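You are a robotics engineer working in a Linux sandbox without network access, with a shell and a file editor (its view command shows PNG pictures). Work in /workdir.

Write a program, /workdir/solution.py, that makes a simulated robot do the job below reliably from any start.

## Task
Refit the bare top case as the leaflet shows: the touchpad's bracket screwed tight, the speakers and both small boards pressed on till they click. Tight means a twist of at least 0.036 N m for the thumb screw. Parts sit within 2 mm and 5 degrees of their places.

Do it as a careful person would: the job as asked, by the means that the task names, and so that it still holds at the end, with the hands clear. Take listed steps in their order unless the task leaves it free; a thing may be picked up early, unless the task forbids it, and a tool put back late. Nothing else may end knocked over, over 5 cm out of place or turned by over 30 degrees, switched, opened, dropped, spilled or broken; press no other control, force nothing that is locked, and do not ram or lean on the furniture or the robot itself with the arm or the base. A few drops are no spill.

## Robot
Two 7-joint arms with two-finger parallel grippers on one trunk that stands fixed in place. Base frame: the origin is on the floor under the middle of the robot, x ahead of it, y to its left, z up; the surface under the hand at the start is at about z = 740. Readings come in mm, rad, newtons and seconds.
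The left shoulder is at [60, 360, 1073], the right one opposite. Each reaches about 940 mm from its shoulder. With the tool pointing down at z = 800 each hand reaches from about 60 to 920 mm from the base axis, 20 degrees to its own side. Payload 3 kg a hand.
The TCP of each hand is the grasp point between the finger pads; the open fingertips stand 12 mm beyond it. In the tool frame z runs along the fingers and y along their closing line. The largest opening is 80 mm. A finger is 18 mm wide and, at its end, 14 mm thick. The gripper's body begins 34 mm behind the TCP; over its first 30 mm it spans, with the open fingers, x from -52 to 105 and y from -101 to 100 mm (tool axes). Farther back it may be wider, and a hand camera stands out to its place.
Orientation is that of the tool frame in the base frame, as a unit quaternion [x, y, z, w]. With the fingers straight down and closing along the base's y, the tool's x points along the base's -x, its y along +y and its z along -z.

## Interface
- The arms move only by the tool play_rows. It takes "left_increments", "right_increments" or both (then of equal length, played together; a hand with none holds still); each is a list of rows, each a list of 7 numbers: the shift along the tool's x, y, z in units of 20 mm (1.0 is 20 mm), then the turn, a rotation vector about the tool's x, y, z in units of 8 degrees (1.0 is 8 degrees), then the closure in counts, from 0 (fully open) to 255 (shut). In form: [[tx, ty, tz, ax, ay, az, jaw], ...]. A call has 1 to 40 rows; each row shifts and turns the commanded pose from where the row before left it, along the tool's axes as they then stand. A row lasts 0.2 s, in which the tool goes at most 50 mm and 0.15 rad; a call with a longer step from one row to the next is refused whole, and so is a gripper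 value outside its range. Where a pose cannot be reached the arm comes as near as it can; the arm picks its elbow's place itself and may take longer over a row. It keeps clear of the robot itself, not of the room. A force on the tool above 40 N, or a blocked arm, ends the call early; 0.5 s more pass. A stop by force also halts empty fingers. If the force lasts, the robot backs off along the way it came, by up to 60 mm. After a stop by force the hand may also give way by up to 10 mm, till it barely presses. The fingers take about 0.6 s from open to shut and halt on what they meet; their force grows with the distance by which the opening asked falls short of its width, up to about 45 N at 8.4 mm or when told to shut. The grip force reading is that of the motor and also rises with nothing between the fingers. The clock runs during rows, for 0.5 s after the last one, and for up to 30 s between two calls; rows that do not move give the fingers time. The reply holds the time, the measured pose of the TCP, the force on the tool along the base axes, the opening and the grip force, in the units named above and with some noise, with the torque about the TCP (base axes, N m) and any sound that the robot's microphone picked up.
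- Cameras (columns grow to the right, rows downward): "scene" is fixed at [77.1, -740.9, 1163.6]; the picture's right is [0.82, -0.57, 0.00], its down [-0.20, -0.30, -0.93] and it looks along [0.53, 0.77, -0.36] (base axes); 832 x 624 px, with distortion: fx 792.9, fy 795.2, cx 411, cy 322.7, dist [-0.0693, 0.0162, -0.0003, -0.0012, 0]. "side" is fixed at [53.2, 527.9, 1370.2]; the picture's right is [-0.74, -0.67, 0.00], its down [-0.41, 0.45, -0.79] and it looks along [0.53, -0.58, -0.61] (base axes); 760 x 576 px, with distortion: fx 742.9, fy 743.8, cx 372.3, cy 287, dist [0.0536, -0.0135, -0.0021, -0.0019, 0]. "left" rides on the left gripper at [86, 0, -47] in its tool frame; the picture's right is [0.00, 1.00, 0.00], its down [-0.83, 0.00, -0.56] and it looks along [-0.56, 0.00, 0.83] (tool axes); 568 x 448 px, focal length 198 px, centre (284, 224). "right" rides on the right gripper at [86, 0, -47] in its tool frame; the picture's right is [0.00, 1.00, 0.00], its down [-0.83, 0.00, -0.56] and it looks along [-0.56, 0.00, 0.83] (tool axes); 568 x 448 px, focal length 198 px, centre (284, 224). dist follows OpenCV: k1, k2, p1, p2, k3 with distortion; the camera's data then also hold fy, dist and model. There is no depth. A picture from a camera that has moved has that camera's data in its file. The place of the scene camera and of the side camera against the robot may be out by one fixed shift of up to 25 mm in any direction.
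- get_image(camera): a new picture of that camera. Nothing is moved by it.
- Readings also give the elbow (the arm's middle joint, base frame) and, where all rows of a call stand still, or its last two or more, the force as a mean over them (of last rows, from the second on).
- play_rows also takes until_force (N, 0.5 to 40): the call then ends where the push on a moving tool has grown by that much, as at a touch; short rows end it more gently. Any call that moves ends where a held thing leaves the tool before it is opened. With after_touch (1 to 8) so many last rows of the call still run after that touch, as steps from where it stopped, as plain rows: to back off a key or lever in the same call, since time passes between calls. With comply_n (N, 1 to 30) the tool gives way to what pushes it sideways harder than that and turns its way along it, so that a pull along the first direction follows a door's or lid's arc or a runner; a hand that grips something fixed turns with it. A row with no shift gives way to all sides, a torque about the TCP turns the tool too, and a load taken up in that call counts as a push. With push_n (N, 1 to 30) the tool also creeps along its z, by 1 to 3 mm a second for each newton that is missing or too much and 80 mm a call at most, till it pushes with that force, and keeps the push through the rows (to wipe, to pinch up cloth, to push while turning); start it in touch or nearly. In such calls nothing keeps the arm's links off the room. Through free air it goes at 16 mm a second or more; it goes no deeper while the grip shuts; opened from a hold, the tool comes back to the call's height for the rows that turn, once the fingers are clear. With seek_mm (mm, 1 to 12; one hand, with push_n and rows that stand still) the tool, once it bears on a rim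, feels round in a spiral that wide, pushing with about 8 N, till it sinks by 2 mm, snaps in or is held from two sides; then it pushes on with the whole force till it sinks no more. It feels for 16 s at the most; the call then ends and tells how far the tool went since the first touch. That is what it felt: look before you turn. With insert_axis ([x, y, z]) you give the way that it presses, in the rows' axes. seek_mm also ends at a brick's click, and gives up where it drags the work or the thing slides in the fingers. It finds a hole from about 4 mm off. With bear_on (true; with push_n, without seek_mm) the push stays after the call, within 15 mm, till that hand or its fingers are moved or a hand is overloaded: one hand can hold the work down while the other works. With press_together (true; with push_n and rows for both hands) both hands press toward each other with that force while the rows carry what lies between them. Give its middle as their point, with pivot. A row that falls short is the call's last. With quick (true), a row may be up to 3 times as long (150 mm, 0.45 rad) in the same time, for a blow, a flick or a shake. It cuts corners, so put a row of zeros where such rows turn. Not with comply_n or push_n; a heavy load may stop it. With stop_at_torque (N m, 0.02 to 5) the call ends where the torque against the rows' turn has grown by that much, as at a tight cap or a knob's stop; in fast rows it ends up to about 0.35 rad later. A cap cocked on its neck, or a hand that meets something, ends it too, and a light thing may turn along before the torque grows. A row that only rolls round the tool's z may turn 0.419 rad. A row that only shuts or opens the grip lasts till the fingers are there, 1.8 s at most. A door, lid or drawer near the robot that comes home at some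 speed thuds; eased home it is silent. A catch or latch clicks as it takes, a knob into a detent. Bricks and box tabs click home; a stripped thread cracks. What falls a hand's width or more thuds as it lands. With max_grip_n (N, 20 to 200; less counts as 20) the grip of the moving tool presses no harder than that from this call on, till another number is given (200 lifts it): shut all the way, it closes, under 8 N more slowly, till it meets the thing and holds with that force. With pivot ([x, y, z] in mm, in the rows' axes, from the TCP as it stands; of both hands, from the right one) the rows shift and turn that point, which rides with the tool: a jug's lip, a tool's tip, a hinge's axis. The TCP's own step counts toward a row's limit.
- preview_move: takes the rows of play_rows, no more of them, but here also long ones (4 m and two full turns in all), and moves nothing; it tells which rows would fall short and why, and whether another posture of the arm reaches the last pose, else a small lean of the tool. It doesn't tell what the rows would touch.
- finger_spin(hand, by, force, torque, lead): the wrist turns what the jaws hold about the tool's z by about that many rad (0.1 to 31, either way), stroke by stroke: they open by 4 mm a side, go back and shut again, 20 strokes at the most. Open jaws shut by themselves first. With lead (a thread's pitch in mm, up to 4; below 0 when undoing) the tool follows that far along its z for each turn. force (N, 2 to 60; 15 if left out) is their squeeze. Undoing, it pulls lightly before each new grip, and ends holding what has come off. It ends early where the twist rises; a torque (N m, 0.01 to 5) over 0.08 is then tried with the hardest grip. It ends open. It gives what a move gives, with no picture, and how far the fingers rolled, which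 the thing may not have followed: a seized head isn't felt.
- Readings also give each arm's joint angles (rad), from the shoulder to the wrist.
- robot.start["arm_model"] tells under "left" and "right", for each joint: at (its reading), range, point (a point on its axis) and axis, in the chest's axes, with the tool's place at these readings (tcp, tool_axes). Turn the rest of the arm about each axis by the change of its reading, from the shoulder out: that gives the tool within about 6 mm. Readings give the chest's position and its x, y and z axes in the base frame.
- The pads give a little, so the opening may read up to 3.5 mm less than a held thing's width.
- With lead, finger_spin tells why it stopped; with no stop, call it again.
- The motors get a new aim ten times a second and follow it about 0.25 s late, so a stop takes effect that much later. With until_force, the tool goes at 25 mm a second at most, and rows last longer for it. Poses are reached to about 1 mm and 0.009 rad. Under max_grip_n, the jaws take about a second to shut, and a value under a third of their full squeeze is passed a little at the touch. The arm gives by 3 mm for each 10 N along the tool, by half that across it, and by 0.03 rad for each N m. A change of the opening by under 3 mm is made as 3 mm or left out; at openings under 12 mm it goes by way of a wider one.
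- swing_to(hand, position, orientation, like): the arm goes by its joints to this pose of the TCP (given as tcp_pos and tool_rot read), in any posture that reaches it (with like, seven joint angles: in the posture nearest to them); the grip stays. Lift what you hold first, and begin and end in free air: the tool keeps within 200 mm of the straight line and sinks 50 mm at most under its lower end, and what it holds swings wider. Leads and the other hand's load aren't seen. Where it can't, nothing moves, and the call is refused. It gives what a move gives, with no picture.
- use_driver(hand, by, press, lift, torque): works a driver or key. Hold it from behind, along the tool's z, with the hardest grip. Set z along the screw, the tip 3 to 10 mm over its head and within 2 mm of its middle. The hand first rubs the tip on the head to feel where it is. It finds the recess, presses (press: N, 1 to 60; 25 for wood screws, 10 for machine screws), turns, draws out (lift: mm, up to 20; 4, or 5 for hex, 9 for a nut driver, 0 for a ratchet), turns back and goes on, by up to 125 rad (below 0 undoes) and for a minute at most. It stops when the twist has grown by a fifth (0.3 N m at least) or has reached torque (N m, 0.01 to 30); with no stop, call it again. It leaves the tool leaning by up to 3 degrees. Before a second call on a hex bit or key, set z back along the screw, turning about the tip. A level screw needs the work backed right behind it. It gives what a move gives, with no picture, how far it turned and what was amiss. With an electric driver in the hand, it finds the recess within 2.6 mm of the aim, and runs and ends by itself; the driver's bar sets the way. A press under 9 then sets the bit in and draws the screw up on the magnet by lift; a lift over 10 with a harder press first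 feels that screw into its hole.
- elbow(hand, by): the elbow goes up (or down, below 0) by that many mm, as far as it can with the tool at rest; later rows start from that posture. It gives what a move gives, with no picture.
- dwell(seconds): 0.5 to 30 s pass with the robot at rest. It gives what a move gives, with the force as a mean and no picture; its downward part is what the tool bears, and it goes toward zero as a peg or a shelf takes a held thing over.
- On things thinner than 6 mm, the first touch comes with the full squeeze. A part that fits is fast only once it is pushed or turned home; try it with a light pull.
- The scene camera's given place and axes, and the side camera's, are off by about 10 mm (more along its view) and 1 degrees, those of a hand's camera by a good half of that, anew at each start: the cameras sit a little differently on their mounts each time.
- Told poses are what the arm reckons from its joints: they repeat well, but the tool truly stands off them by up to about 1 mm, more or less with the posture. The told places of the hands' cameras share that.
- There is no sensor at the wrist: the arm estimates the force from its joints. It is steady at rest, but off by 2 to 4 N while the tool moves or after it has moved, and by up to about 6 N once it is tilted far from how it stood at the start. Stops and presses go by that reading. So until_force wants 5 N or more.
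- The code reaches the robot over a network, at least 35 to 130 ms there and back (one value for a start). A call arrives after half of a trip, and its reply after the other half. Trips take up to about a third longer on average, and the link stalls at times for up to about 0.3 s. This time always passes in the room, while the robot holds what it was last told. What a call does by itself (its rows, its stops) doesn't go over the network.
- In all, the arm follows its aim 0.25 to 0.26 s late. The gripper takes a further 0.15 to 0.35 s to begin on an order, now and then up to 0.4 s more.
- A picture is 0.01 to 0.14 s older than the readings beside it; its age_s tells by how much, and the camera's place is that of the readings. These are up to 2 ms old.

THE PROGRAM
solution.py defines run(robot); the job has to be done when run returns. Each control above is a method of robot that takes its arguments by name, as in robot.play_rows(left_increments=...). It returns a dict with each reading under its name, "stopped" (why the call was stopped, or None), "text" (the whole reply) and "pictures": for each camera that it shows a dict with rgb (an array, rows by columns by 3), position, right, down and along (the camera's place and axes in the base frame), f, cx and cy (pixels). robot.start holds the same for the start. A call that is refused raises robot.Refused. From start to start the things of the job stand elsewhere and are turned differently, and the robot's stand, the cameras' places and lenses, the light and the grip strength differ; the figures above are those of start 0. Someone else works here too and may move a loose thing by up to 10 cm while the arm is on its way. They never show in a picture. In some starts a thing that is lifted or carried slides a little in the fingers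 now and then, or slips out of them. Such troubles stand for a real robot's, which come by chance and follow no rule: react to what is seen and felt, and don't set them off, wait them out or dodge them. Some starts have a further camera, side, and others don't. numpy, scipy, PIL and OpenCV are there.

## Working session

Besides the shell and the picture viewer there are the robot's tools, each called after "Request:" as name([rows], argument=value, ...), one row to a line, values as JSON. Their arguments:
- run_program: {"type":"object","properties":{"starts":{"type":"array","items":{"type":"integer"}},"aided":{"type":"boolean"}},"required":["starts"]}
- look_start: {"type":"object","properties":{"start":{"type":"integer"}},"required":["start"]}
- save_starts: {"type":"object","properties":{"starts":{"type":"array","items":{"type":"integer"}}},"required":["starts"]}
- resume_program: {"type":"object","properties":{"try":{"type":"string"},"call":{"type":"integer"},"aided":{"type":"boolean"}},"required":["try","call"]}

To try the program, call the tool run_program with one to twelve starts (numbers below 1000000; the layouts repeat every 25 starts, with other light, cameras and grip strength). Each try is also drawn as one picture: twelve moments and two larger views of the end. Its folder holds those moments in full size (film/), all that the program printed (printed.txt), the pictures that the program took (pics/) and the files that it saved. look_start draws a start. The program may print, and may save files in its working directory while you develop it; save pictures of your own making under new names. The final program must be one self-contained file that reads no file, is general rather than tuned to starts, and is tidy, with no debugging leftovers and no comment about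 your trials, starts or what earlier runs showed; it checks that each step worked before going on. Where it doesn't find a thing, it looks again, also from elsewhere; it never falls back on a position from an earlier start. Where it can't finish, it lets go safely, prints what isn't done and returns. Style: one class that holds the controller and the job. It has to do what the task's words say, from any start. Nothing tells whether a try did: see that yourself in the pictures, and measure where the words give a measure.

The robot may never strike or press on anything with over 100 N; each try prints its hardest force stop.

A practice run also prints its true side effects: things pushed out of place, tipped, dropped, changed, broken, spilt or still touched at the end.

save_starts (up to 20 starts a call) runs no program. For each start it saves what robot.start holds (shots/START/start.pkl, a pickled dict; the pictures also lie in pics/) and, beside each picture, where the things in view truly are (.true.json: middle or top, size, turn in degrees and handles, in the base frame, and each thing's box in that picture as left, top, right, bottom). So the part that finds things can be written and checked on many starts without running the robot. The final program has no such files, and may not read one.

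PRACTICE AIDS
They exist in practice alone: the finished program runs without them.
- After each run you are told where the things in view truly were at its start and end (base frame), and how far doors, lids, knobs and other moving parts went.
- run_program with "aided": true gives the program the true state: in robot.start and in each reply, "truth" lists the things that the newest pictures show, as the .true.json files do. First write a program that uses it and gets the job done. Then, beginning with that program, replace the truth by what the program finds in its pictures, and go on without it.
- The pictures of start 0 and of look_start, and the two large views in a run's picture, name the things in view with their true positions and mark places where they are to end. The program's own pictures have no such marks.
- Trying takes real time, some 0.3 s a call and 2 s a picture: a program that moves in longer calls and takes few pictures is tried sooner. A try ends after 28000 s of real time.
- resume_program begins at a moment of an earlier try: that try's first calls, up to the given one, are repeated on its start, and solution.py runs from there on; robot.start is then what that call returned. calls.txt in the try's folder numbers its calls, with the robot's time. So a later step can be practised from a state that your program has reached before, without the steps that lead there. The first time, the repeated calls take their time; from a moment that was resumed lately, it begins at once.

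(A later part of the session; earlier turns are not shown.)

View /workdir/pics/a.png

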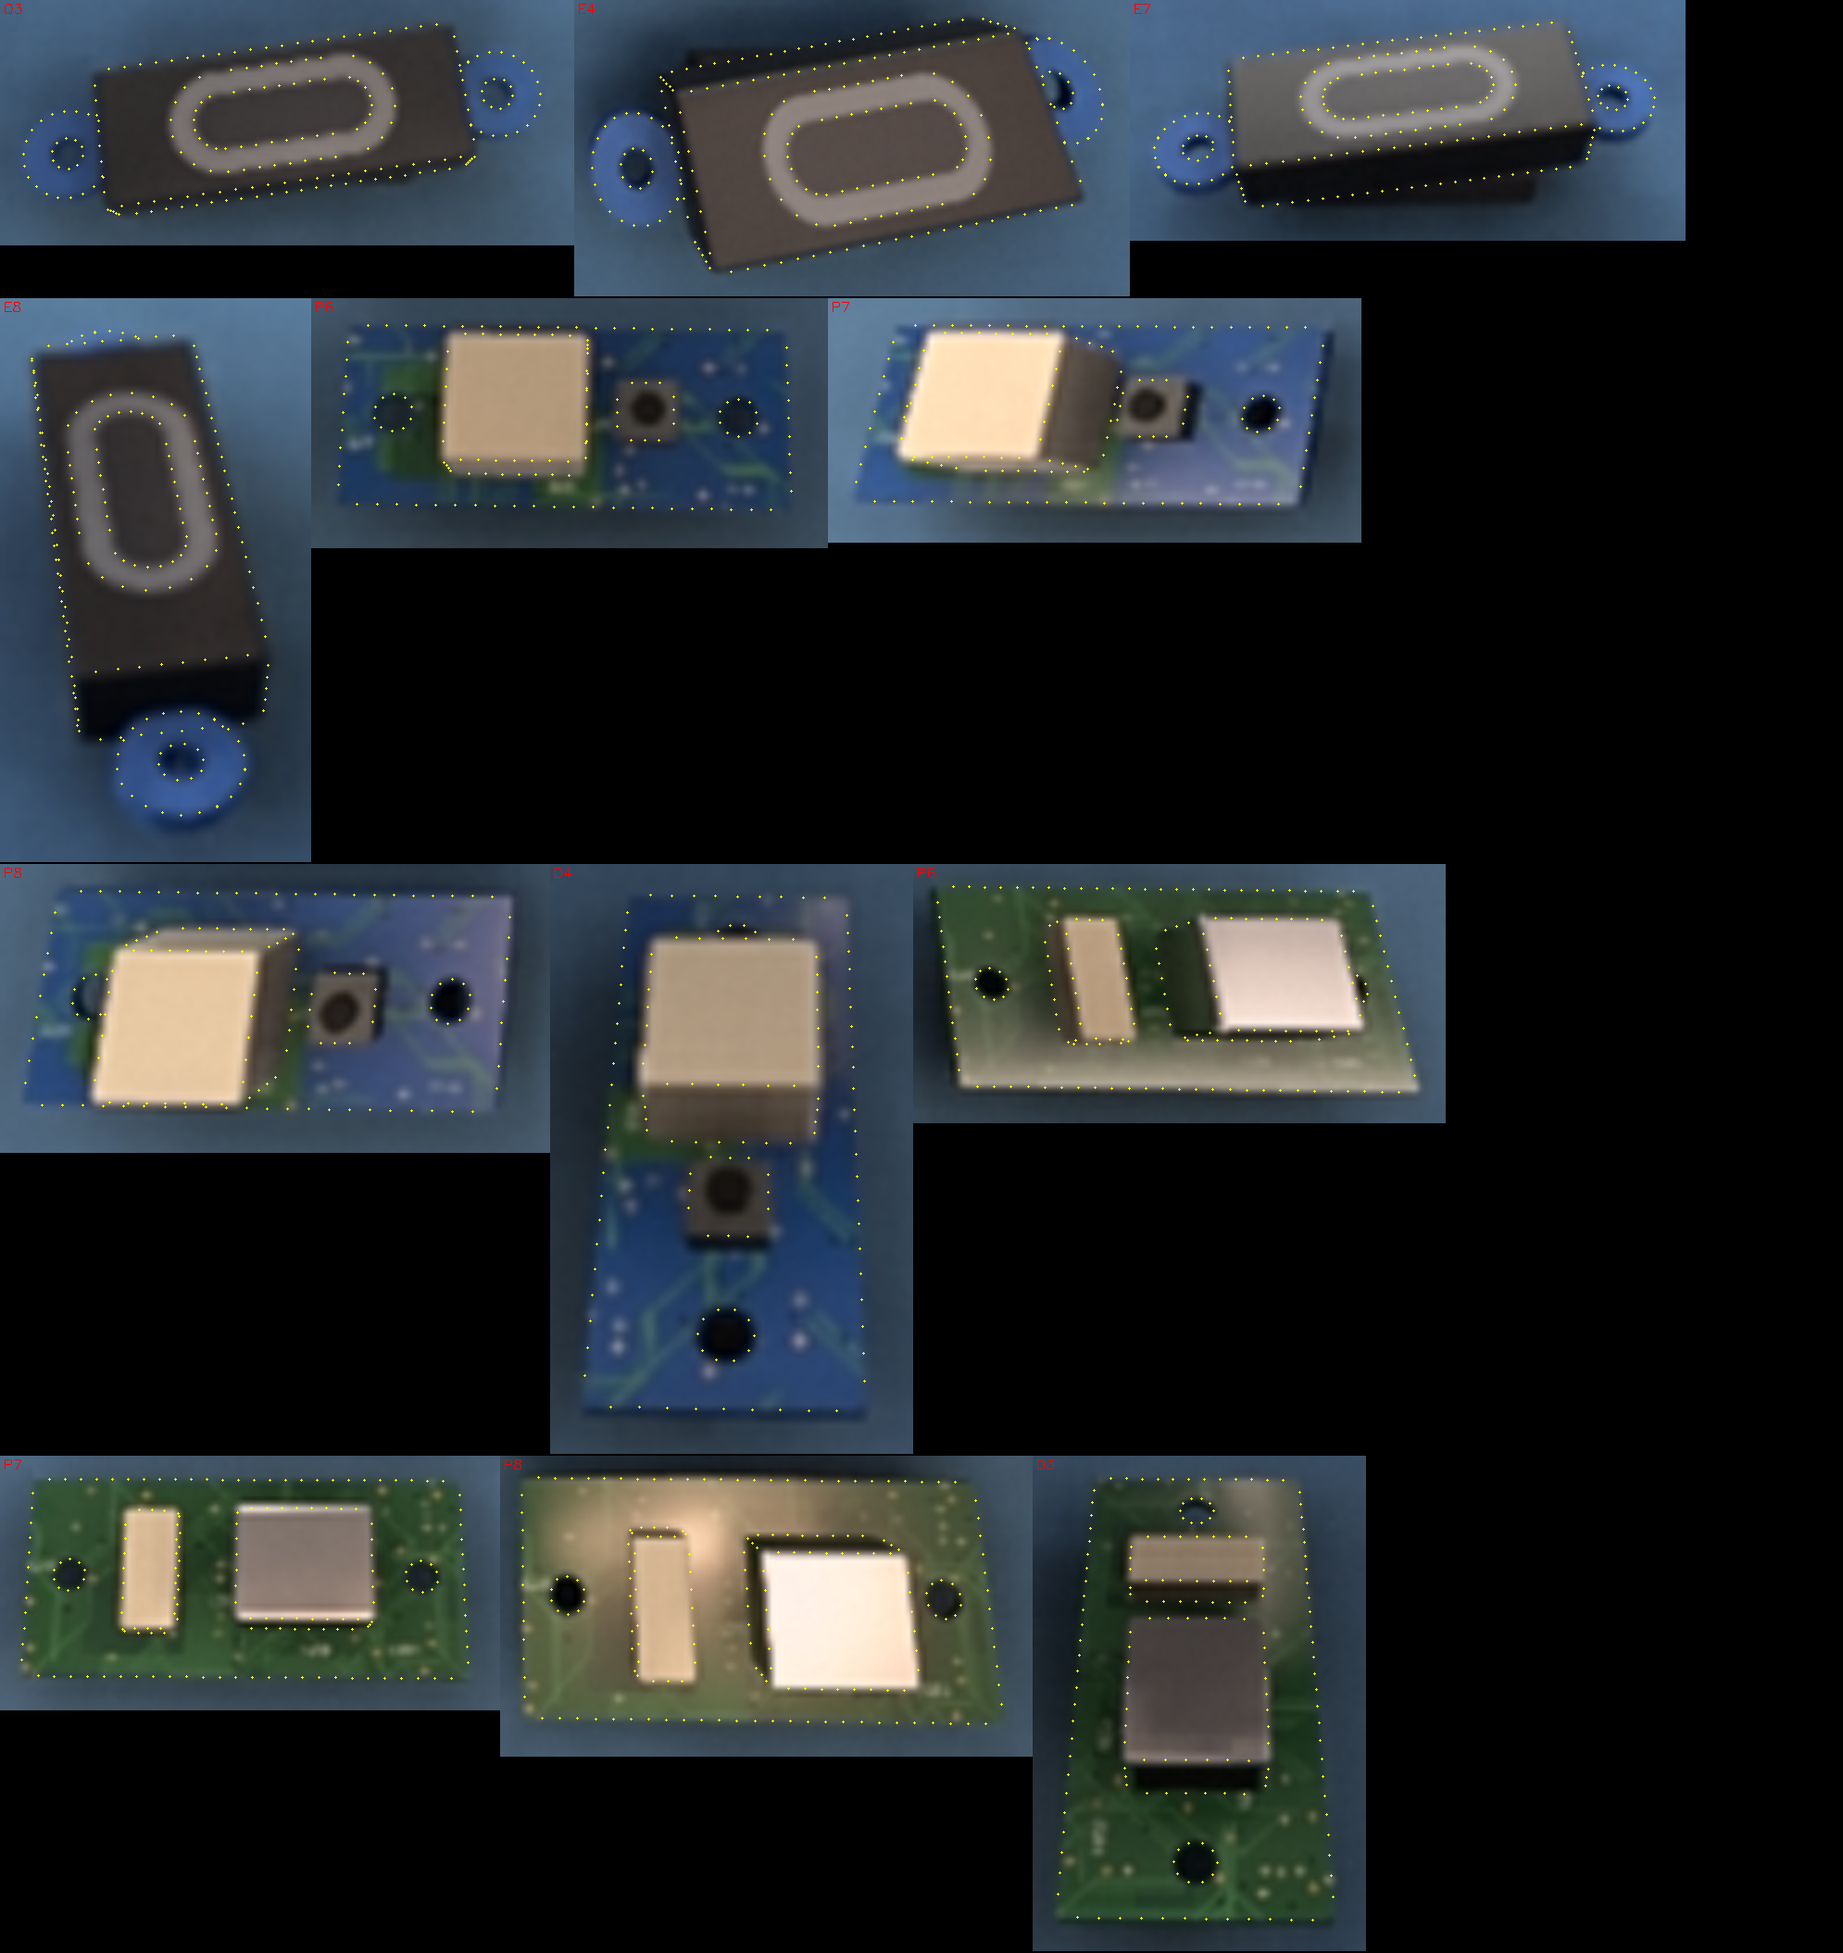

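```bash
cd /workdir; ls; ls src dev runs; wc -l src/* dev/*.py; cat src/a_geometry.py src/b_shapes.py
```

```text
dev
lst.py
pics
runs
shots
solution.py
src
start0
dev:
ba.pkl
ba.py
ba2.pkl
ba2.py
base.py
cal.pkl
core.py
dims.py
e1.py
e2.py
e3.py
e4.py
e5.py
e6.py
geo.py
lib.py
models.py
mont.py
rect.py
show.py
show2.py
t1.py
t2.py
t3.py
t4.py
v1.py

runs:
002_start1
004_start25
005_start25
006_start25
007_start1
007_start10
007_start11
007_start15
007_start18
007_start21
007_start4
007_start8
008_start13
009_start13
010_start13
011_start13

src:
a_geometry.py
b_shapes.py
d_vision.py
   63 src/a_geometry.py
  101 src/b_shapes.py
  163 src/d_vision.py
   56 dev/ba.py
   58 dev/ba2.py
   40 dev/base.py
   75 dev/core.py
   24 dev/dims.py
   28 dev/e1.py
   40 dev/e2.py
   32 dev/e3.py
   76 dev/e4.py
   38 dev/e5.py
   24 dev/e6.py
   74 dev/geo.py
   75 dev/lib.py
   19 dev/models.py
   14 dev/mont.py
   11 dev/rect.py
   13 dev/show.py
   24 dev/show2.py
   11 dev/t1.py
   12 dev/t2.py
   33 dev/t3.py
   18 dev/t4.py
   14 dev/v1.py
 1136 total
import math
from types import SimpleNamespace as Record

import cv2
import numpy as np
from scipy import fft
from scipy.spatial.transform import Rotation


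# ---------------------------------------------------------------- poses (mm, degrees)

def turn(*vector):
    """Rotation matrix of a rotation vector."""
    return cv2.Rodrigues(np.radians(np.array(vector, float)))[0]


def pose(position=(0, 0, 0), rotation=np.eye(3)):
    matrix = np.eye(4)
    matrix[:3, :3], matrix[:3, 3] = rotation, position
    return matrix


def level(x, y, z, yaw=0):
    return pose((x, y, z), turn(0, 0, yaw))


def nudge(six):
    """Pose of a shift and a rotation vector."""
    return pose(six[:3], turn(*six[3:6]))


def six_of(matrix):
    return np.r_[matrix[:3, 3], Rotation.from_matrix(matrix[:3, :3]).as_rotvec(degrees=True)]


def inverse(matrix):
    return pose(-matrix[:3, 3] @ matrix[:3, :3], matrix[:3, :3].T)


def moved(matrix, points):
    return np.asarray(points, float) @ matrix[:3, :3].T + matrix[:3, 3]


def raised(matrix, height):
    return pose((0, 0, height)) @ matrix


def heading(matrix):
    return math.degrees(math.atan2(matrix[1, 0] - matrix[0, 1], matrix[0, 0] + matrix[1, 1]))


def tilt(matrix):
    return math.degrees(math.acos(np.clip(matrix[2, 2], -1, 1)))


def wrapped(angle, period=360):
    return (angle + period / 2) % period - period / 2


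def apart(a, b):
    """Distance of two poses as seen from above."""
    return math.hypot(*(a[:2, 3] - b[:2, 3]))


# ---------------------------------------------------------------- shapes
# A shape is a list of solids and of points on its edges. A solid is (x, y, half length, half
# width, bottom, top, round); an edge point is (place, direction, side it is seen from).

def line(a, b, seen_from=(0, 0, 0), step=2.0):
    a, b = np.array(a, float), np.array(b, float)
    length = np.linalg.norm(b - a)
    count = max(2, round(length / step))
    along = np.arange(1, count + 1)[:, None] / (count + 1)
    return np.hstack([a + along * (b - a), np.tile(np.r_[(b - a) / length, seen_from], (count, 1))])


def outline(x, y, a, b, z, side=0, step=2.0):
    """A rectangle; side 1 keeps the edges that face the eye, side -1 the others."""
    corners = np.array([(x - a, y - b, z), (x + a, y - b, z), (x + a, y + b, z), (x - a, y + b, z)])
    outward = side * np.array([(0, -1, 0), (1, 0, 0), (0, 1, 0), (-1, 0, 0)])
    return np.vstack([line(corners[i], corners[(i + 1) % 4], outward[i], step) for i in range(4)])


def circle(x, y, radius, z, side=0, count=None):
    angle = np.linspace(0, 2 * np.pi, count or max(10, round(4 * radius)), endpoint=False)
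    cos, sin, zero = np.cos(angle), np.sin(angle), 0 * angle
    return np.c_[x + radius * cos, y + radius * sin, z + zero, -sin, cos, zero, side * cos, side * sin, zero]


def mark(*edges):
    return [], np.vstack(edges)


def plate(x, y, a, b, bottom, top, step=2.0):
    """A box so thin that the two edges of a side merge in a picture."""
    edges = [outline(x, y, a, b, top, -1, step), outline(x, y, a, b, (bottom + top) / 2, 1, step)]
    return [(x, y, a, b, bottom, top, 0)], np.vstack(edges)


def block(x, y, a, b, bottom, top, step=2.0):
    edges = [outline(x, y, a, b, top, 0, step), outline(x, y, a, b, bottom, 1, step)]
    edges += [line((x + i * a, y + j * b, bottom), (x + i * a, y + j * b, top)) for i in (-1, 1) for j in (-1, 1)]
    return [(x, y, a, b, bottom, top, 0)], np.vstack(edges)


def flange(x, half, bottom, top):
    edges = [line((x, -half, top), (x, half, top), step=4)]
    edges += [line((x, y, bottom), (x, y, top)) for y in (-half, half)]
    return [(x, 0, 0.5, half, bottom, top, 0)], np.vstack(edges)


def drum(x, y, radius, bottom, top, count=None):
    edges = [circle(x, y, radius, top, 0, count), circle(x, y, radius, bottom, 0, count)]
    return [(x, y, radius, radius, bottom, top, 1)], np.vstack(edges)


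def solid(x, y, a, b, bottom, top, is_round=0):
    return [(x, y, a, b, bottom, top, is_round)], np.zeros((0, 9))


def stadium(radius, straight, z):
    ends = circle(0, 0, radius, z, count=18)
    ends[:, 1] += straight * np.sign(ends[:, 1])
    return np.vstack([ends] + [line((x, -straight, z), (x, straight, z)) for x in (-radius, radius)])


def shape(*pieces, flanks=False):
    return Record(solids=np.array([s for piece in pieces for s in piece[0]], float).reshape(-1, 7),
                  edges=np.vstack([piece[1] for piece in pieces]), flanks=flanks)


def hidden(solids, eye, points):
    """Which points lie behind or inside one of the solids, as seen from the eye."""
    ray = (points - eye)[:, None, :]
    ray = np.where(np.abs(ray) < 1e-6, 1e-6, ray)
    middle = np.c_[solids[:, :2], solids[:, 4:6].mean(1)] - eye
    half = np.c_[solids[:, 2:4], (solids[:, 5] - solids[:, 4]) / 2] - 0.08
    enter = (middle / ray - half / np.abs(ray)).max(2)
    leave = (middle / ray + half / np.abs(ray)).min(2)
    square = (ray[..., :2] ** 2).sum(2)
    nearest = (ray[..., :2] * middle[:, :2]).sum(2) / square
    chord = np.sqrt(np.maximum(nearest ** 2 - ((middle[:, :2] ** 2).sum(1) - half[:, 0] ** 2) / square, 0))
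    is_round = solids[:, 6] > 0
    enter = np.where(is_round, np.maximum(enter, nearest - chord), enter)
    leave = np.where(is_round, np.minimum(leave, nearest + chord), leave)
    return ((enter < leave) & (enter < 1) & (leave > 0)).any(1)


def contour(form, eye):
    """Places and directions of the edge points that an eye sees, in the shape's frame."""
    edges = [form.edges]
    for x, y, radius, _, bottom, top, is_round in form.solids if form.flanks else ():
        distance = math.hypot(eye[0] - x, eye[1] - y)
        if is_round and distance > 2 * radius:
            for sign in (-1, 1):
                angle = math.atan2(eye[1] - y, eye[0] - x) + sign * math.acos(radius / distance)
                at = (x + radius * math.cos(angle), y + radius * math.sin(angle))
                edges.append(line((*at, bottom), (*at, top), step=1))
    edges = np.vstack(edges)
    edges = edges[((eye - edges[:, :3]) * edges[:, 6:]).sum(1) >= 0]
    if len(form.solids):
        edges = edges[~hidden(form.solids, eye, edges[:, :3])]
    return edges[:, :3], edges[:, 3:6]
```

```bash
cd /workdir; cat src/d_vision.py; cat dev/lib.py dev/models.py
```

```text
# ---------------------------------------------------------------- vision
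# A view holds a picture, its lens, the camera's pose, and the poses and solids that block its sight.

def project(view, points):
    """Pixels of points given in the camera's frame."""
    return view.centre + view.focal * points[..., :2] / np.maximum(points[..., 2:], 1)


def sample(image, pixels):
    flat = pixels.astype(np.float32).reshape(pixels.shape[0], -1, 2)
    values = cv2.remap(image, flat, None, cv2.INTER_LINEAR, borderMode=cv2.BORDER_REPLICATE)
    return values.reshape(pixels.shape[:-1] + image.shape[2:])


def in_sight(view, pixels):
    """Which pixels lie in the picture and show nothing of the hand."""
    inside = ((pixels > 5) & (pixels < np.array(view.free.shape[::-1]) - 6)).all(-1)
    index = np.where(inside[..., None], pixels, 0).round().astype(int)
    return inside & view.free[index[..., 1], index[..., 0]]


def visible(view, form, to_camera, blockers=()):
    """Edge points of a shape that a view shows: places, pixels and normals in the picture."""
    points, directions = contour(form, inverse(to_camera)[:3, 3])
    seen = moved(to_camera, points)
    pixels = project(view, seen)
    along = project(view, moved(to_camera, points + 0.1 * directions)) - pixels
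    length = np.linalg.norm(along, axis=1)
    keep = in_sight(view, pixels) & (seen[:, 2] > 25) & (length > 0.02 * view.focal / np.abs(seen[:, 2]))
    for place, solids in blockers:
        to_blocker = inverse(place) @ view.camera
        keep[keep] = ~hidden(solids, to_blocker[:3, 3], moved(to_blocker, seen[keep]))
    along = along[keep] / length[keep, None]
    return points[keep], pixels[keep], along[:, ::-1] * (1, -1)


def trace(view, pixels, normals, reach):
    """The most likely edge along each normal: its offset in pixels and its contrast."""
    step = max(0.25, reach / 10)
    steps = np.arange(-reach - 4 * step, reach + 4.01 * step, step)
    across = pixels[:, None] + steps[:, None] * normals[:, None]
    along = (normals[:, ::-1] * (1, -1))[:, None]
    profile = sum(sample(view.image, across + k * along) for k in (-0.8, 0, 0.8)) / 3
    slope = np.linalg.norm(profile[:, 4:] - profile[:, :-4], axis=2) / math.sqrt(3)
    slope = cv2.GaussianBlur(slope, (5, 1), 1.2)
    middle, steps = slope[:, 2:-2], steps[4:-4]
    peak = (middle >= slope[:, 1:-3]) & (middle >= slope[:, 3:-1])
    merit = peak * middle ** (0.5 if reach <= 2 else 1) * np.exp(-0.7 * (steps / reach) ** 2)
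    best, row = merit.argmax(1), np.arange(len(slope))
    before, at, after = slope[row, best], slope[row, best + 2], slope[row, best + 4]
    refinement = np.clip((before - after) / np.minimum(before - 2 * at + after, -1e-3), -1, 1)
    return steps[best] + step * refinement, at * (merit[row, best] > 0)


def adjust(sightings, to_cameras, start, spread, reaches, blockers=()):
    """Fit parameters so that the edges of shapes meet those in the views.

    sightings are pairs of a shape and a view; to_cameras turns the parameters into the pose of each
    shape in its camera, and spread is how far each parameter may be from zero. Gives the parameters
    and the share of the edges that the pictures bear out.
    """
    values, support, count = np.array(start, float), 0.0, 0
    for reach in reaches:
        matches, trusts, support, count = [], [], 0.0, 0
        for index, ((form, view), to_camera) in enumerate(zip(sightings, to_cameras(values))):
            points, pixels, normals = visible(view, form, to_camera, blockers)
            if len(points):
                offset, contrast = trace(view, pixels, normals, reach)
                matches.append((index, view, points, normals, (pixels * normals).sum(1) + offset))
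                trusts.append(np.clip((contrast - 2) / 5, 0, 1))
                support += (trusts[-1] * np.exp(-(offset / 0.9) ** 2)).sum()
                count += len(points)
        if count < 12:
            return values, 0.0

        def errors(trial):
            poses = to_cameras(trial)
            return np.concatenate([(project(view, moved(poses[i], points)) * normals).sum(1) - found
                                   for i, view, points, normals, found in matches])

        trust, error = np.concatenate(trusts) / max(1, reach / 2) ** 2, errors(values)
        slopes = np.stack([(errors(values + step) - error) / 0.01 for step in 0.01 * np.eye(len(values))], 1)
        change, stiffness = np.zeros(len(values)), 1 / np.square(spread)
        for width in (reach / 2, reach / 3, reach / 4, reach / 4):
            weight = trust / (1 + ((error + slopes @ change) / width) ** 2)
            change = -np.linalg.solve(slopes.T @ (slopes * weight[:, None]) + np.diag(stiffness),
                                      slopes.T @ (weight * error) + stiffness * values)
        values += change
    return values, support / count


def fit(form, guess, views, spread, reaches=(5, 3, 2, 1.5, 1.5), blockers=()):
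    """The pose near a guess at which a shape fits the views, and how well it does."""
    cameras = [inverse(view.camera) @ guess for view in views]

    def to_cameras(values):
        change = nudge(values)
        return [camera @ change for camera in cameras]

    values, support = adjust([(form, view) for view in views], to_cameras, np.zeros(6), spread, reaches, blockers)
    return guess @ nudge(values), support


def grid(area, step):
    """Points (x, y) that cover an area (x from, x to, y from, y to)."""
    xs, ys = np.arange(area[0], area[1], step), np.arange(area[2], area[3], step)
    return np.stack(np.meshgrid(xs, ys, indexing="ij"), -1).astype(float)


def plan_view(view, points, height):
    """A view laid out on a grid at some height: colours, and where the view shows them."""
    seen = moved(inverse(view.camera), np.dstack([points, np.broadcast_to(height, points.shape[:2])]))
    pixels = project(view, seen)
    return sample(view.image, pixels), in_sight(view, pixels) & (seen[..., 2] > 25)


def edge_field(views, points, height):
    """Edges of the views' plan as complex numbers whose angle is twice the edge's direction."""
    total, weights = 0, 1e-3
    for view in views:
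        colours, shown = plan_view(view, points, height)
        dx, dy = (cv2.Sobel(colours, -1, *order, scale=1 / 8) for order in ((0, 1), (1, 0)))
        doubled = ((dx + 1j * dy) ** 2).mean(2)
        offset = np.linalg.norm(points - view.camera[:2, 3], axis=2)
        above = view.camera[2, 3] - height
        weight = shown * (100 * above / (offset ** 2 + above ** 2)) ** 2
        total = total + weight * doubled / (np.abs(doubled) + 30)
        weights = weights + weight
    return total / weights


def search(form, heights, views, area, yaws, step, count):
    """The best level poses of a shape in an area; heights are (of its frame, of its main edges)."""
    base, plane = heights
    points, directions = contour(form, np.array([0, 0, 1e4]))
    keep = (np.abs(points[:, 2] - plane) < 3.1) & (np.abs(directions[:, 2]) < 0.5)
    places = (points[keep, 0] + 1j * points[keep, 1]) / step
    doubled = -(directions[keep, 0] + 1j * directions[keep, 1]) ** 2
    margin = math.ceil(np.abs(places).max()) + 2
    points = grid(np.array(area) + margin * step * np.array([-1, 1, -1, 1]), step)
    size = [fft.next_fast_len(n) for n in points.shape[:2]]
    blur = np.exp(-12 * (fft.fftfreq(size[0])[:, None] ** 2 + fft.fftfreq(size[1]) ** 2))
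    spectrum = (fft.fft2(edge_field(views, points, base + plane), size) * blur).astype(np.complex64)
    points = points[margin:-margin, margin:-margin]
    best, best_yaw = np.zeros(points.shape[:2], np.float32), np.zeros(points.shape[:2])
    for yaw in yaws:
        spin = np.exp(1j * math.radians(yaw))
        template, turned = np.zeros(size, np.complex64), places * spin
        np.add.at(template, (turned.real.round().astype(int), turned.imag.round().astype(int)), doubled * spin ** 2)
        score = fft.ifft2(spectrum * fft.fft2(template).conj()).real[margin:, margin:] / len(places)
        score = score[:best.shape[0], :best.shape[1]]
        best_yaw[score > best] = yaw
        best = np.maximum(best, score)
    return [level(*points[i, j], base, best_yaw[i, j]) for i, j in peaks(best, round(6 / step), count)]


def peaks(score, radius, count):
    """Indices of the highest local maxima of a map."""
    score = score.astype(np.float32)
    tops = np.argwhere((score >= cv2.dilate(score, np.ones((2 * radius + 1,) * 2))) & (score > 0))
    return tops[np.argsort(-score[tops[:, 0], tops[:, 1]])[:count]]

import pickle,glob,json,sys,time
for f in ('a_geometry','b_shapes','d_vision'): exec(open(f'/workdir/src/{f}.py').read())
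exec(open('/workdir/dev/models.py').read())
np.set_printoptions(suppress=True,linewidth=200,precision=2)
CAM=np.array([86.,0,-47]); al=np.array([-0.5623,0,0.8269]); al/=np.linalg.norm(al)
NOM=pose(CAM,np.c_[[0,1,0],np.cross(al,[0,1,0]),al])
def handmask(view,mount,width):
    to=inverse(NOM@mount); m=np.ones(view.image.shape[:2],np.uint8); w=width/2
    hulls=[[(x,y,z) for x in(-33,33) for y in(-102,102) for z in(-33,-50)]]
    for s in(-1,1):
        hulls.append([(x,s*(w+y),z) for x in(-10,10) for y,z in((-.7,13),(15,13),(-.7,-10),(19,-10))])
        hulls.append([(x,s*(w+y),z) for x in(-12,12) for y,z in((16,-2),(4,-8),(20,-36),(43,-33))])
    for hh in hulls: cv2.fillConvexPoly(m,cv2.convexHull(project(view,moved(to,hh)).round().astype(np.int32)),0)
    return m>0
def load(f,h=None):
    d=pickle.load(open(f,'rb')); h=h or list(d['pictures'])[0]; p=d['pictures'][h]
    u,_,vt=np.linalg.svd(np.c_[p['right'],p['down'],p['along']]); R=u@vt
    v=Record(hand=h,name=f.split('/')[-1][:-4],rgb=p['rgb'],image=p['rgb'].astype(np.float32),focal=p['f'],centre=np.array([p['cx']-.5,p['cy']-.5]),truth=d.get('truth'))
    tcp=d['told'][:3,3] if d.get('told') is not None else d.get(h+'_tcp_pos')
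    v.told=pose(p['position'] if tcp is None else tcp+R@NOM[:3,:3].T@CAM,R); v.width=d.get('width') or d.get(h+'_grip_width') or 0
    if 'width' not in d and h+'_grip_width' not in d: v.width=80
    return setm(v,np.eye(4))
def setm(v,mount):
    v.camera=v.told@mount; v.free=handmask(v,mount,v.width); return v
def things(s):
    L={}
    for f in sorted(glob.glob(f'/workdir/shots/{s%25}/pics/*.true.json')):
        for x in json.load(open(f))['things']: L[x['name'],tuple(x['centre'])]=x
    return list(L.values())
def casec(s):
    b=[x for x in things(s) if x['name']=='steel bracket'][0]['centre']; return level(b[0]+45,b[1]-250,752.)
def overlay(v,form,T,s=4,m=12,blockers=(),txt=''):
    P,u,n=visible(v,form,inverse(v.camera)@T,blockers)
    if len(u)<3: return np.zeros((0,0,3),np.uint8)
    a=np.clip(u.min(0)-m,0,[567,447]).astype(int); b=np.clip(u.max(0)+m,0,[567,447]).astype(int)
    if s<0: s=max(1,min(8,int(-s/max(b-a))))
    im=cv2.resize(v.rgb[a[1]:b[1],a[0]:b[0],::-1],None,fx=s,fy=s,interpolation=cv2.INTER_CUBIC)
    for q in u-a: cv2.circle(im,(int(round((q[0]+.5)*s-.5)),int(round((q[1]+.5)*s-.5))),1,(0,255,255),-1)
    im=im[::-1,::-1].copy(); cv2.putText(im,txt or v.name,(3,14),0,0.5,(0,0,255),1); return im
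def tile(ims,out='/workdir/pics/a.png',W=1990):
    rows=[];cur=[];w=0
    for i in ims:
        if i.size==0: continue
        i=i[:,:W]
        if w+i.shape[1]>W: rows.append(cur);cur=[];w=0
        cur.append(i);w+=i.shape[1]
    rows.append(cur); R=[]
    for r in rows:
        H=max(i.shape[0] for i in r); x=np.hstack([cv2.copyMakeBorder(i,0,H-i.shape[0],0,0,0) for i in r]); R.append(cv2.copyMakeBorder(x,0,2,0,W-x.shape[1],0))
    cv2.imwrite(out,np.vstack(R))
from scipy.optimize import least_squares
def around(T,r): return (T[0,3]-r,T[0,3]+r,T[1,3]-r,T[1,3]+r)
def calibrate(views,case):
    seen=[]; x=np.zeros(12); spread=np.array([8,8,8,1,1,1,20,20,1.5,.05,.05,2])
    def to_cameras(x): return [inverse(v.told@nudge(x[:6]))@case@nudge(x[6:]) for v in views]
    def misfit(x): return np.concatenate([six_of(inverse(s)@T)*(1,1,1,2,2,2)*sup**2 for (s,sup),T in zip(seen,to_cameras(x))]+[x/spread])
    for v in views:
        setm(v,nudge(x[:6])); C=case@nudge(x[6:])
        gs=[g for dz in ((0,) if seen else(-8,0,8)) for g in search(CASE,(C[2,3]+dz,0.5),[v],around(C,30),heading(C)+np.arange(-2,3),2,1)]
        T,sup=max((fit(CASE,g,[v],(5,5,5,1,1,1),(5,4,3,2,1.5)) for g in gs+[C]),key=lambda f:f[1])
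        seen.append((inverse(v.camera)@T,sup))
        x=least_squares(misfit,x,loss='soft_l1').x
    for v in views: setm(v,nudge(x[:6]))
    x,sup=adjust([(CASE,v) for v in views],to_cameras,x,spread,(3,2))
    bare=[Record(**{**vars(v),'free':np.ones_like(v.free)}) for v in views if v.width>79]
    x,sup=adjust([(CASE,v) for v in views]+[(pads(v.width),v) for v in bare],lambda x:to_cameras(x)+[inverse(NOM@nudge(x[:6]))]*len(bare),x,spread,(4,3,2,1.5,1.5))
    for v in views: setm(v,nudge(x[:6]))
    return x,sup,[round(float(s[1]),2) for s in seen]

def pads(width):
    E=[]
    for s in(-1,1):
        a,b,c=s*width/2,s*(width/2+9),s*(width/2+14)
        E+=[line((9.1,a,9.7),(9.1,c,9.7),step=.5),line((9.1,b,-5),(9.1,b,9.7),step=.7),line((9.1,c,-3),(9.1,c,9.7),step=.7),line((-9.4,a,-5),(-9.4,b,-5),step=.5)]
    return shape(mark(*E))
DIMS=dict(
 touchpad=dict(fa=26,fb=46,fz=5,pa=18,pb=36,pz=6.6,ba=7,bb=7,by=18,bz=15),
 bracket=dict(a=27,b=61,t=1,hx=18,hy=54.5,hr=1.9,pr=1.7,wy=18,wa=9.8,wb=9.8,sy=-18.3,sa=2.2,sb=18.3,fx=26.5,fh=30,fz=8),
 speaker=dict(a=8.25,b=21.5,z=9.4,r1=6.1,r2=3.4,st=7.1,gy=26.6,gr=5.7,gz=2.5,hr=1.8,g0=0),
 power=dict(a=9,b=22,t=1.6,hy=17,hr=1.8,ba=6.5,bb=6.5,by=4.5,bz=9.1,ky=-8,ka=3,kz=3.6),
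 port=dict(a=12,b=26,t=1.6,hy=21,hr=1.8,ba=6.5,bb=7.5,by=-7.5,bz=8.6,ky=10,ka=7,kb=3,kz=5),
 bar=dict(a=8,b=85,t=1,hy=78,hr=2.2,fx=7.5,fh=60,fz=8),
 screw=dict(r=5,z0=-3.2,z1=3.2,sr=1.2,tip=-7.9))
def build(n,d):
    d=Record(**d); pm=(-1,1)
    if n=='touchpad': return shape(plate(0,0,d.fa,d.fb,d.fz-1,d.fz,3),plate(0,0,d.pa,d.pb,d.fz,d.pz,3),block(0,d.by,d.ba,d.bb,d.pz,d.bz),solid(0,0,22,41,0,4))
    if n=='bracket': return shape(plate(0,0,d.a,d.b,0,d.t,4),*[flange(s*d.fx,d.fh,d.t,d.fz) for s in pm],mark(outline(0,d.wy,d.wa,d.wb,d.t),outline(0,d.sy,d.sa,d.sb,d.t,step=3),*[circle(x,s*d.hy,d.hr if x else d.pr,d.t) for x in(-d.hx,0,d.hx) for s in pm]))
    if n=='speaker': return shape(block(0,0,d.a,d.b,0,d.z),mark(stadium(d.r1,d.st,d.z),stadium(d.r2,d.st,d.z),*[circle(0,s*d.gy,d.hr,d.gz) for s in pm]),*[drum(0,s*d.gy,d.gr,d.g0,d.gz) for s in pm])
    if n=='power': return shape(plate(0,0,d.a,d.b,0,d.t),block(0,d.by,d.ba,d.bb,d.t,d.bz),plate(0,d.ky,d.ka,d.ka,d.t,d.kz),mark(*[circle(0,s*d.hy,d.hr,d.t) for s in pm]))
    if n=='port': return shape(plate(0,0,d.a,d.b,0,d.t),block(0,d.by,d.ba,d.bb,d.t,d.bz),block(0,d.ky,d.ka,d.kb,d.t,d.kz),mark(*[circle(0,s*d.hy,d.hr,d.t) for s in pm]))
    if n=='bar': return shape(plate(0,0,d.a,d.b,0,d.t,4),*[flange(s*d.fx,d.fh,d.t,d.fz) for s in pm],mark(*[circle(0,s*d.hy,d.hr,d.t,count=16) for s in pm]))
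    if n=='screw': return shape(drum(0,0,d.r,d.z0,d.z1,28),drum(0,0,d.sr,d.tip,d.z0,4),flanks=True)
CASE=shape(mark(outline(35.95,0,44.03,131.05,0.5,step=4),outline(16.48,-1.27,17.85,66.9,0.9,step=3),outline(66.67,43.25,6.5,9.3,0.9),
    outline(-50.1,0,22.35,41.4,0,1,3),outline(0,0,93.6,143.6,3.7,-1,5),*[circle(-50.1+x,y,3.5,2.7,-1,16) for x in(-18,18) for y in(-54.5,54.5)],*[circle(-50.1+x,y,1.25,2.7,0,8) for x in(-18,18) for y in(-54.5,54.5)]))
```

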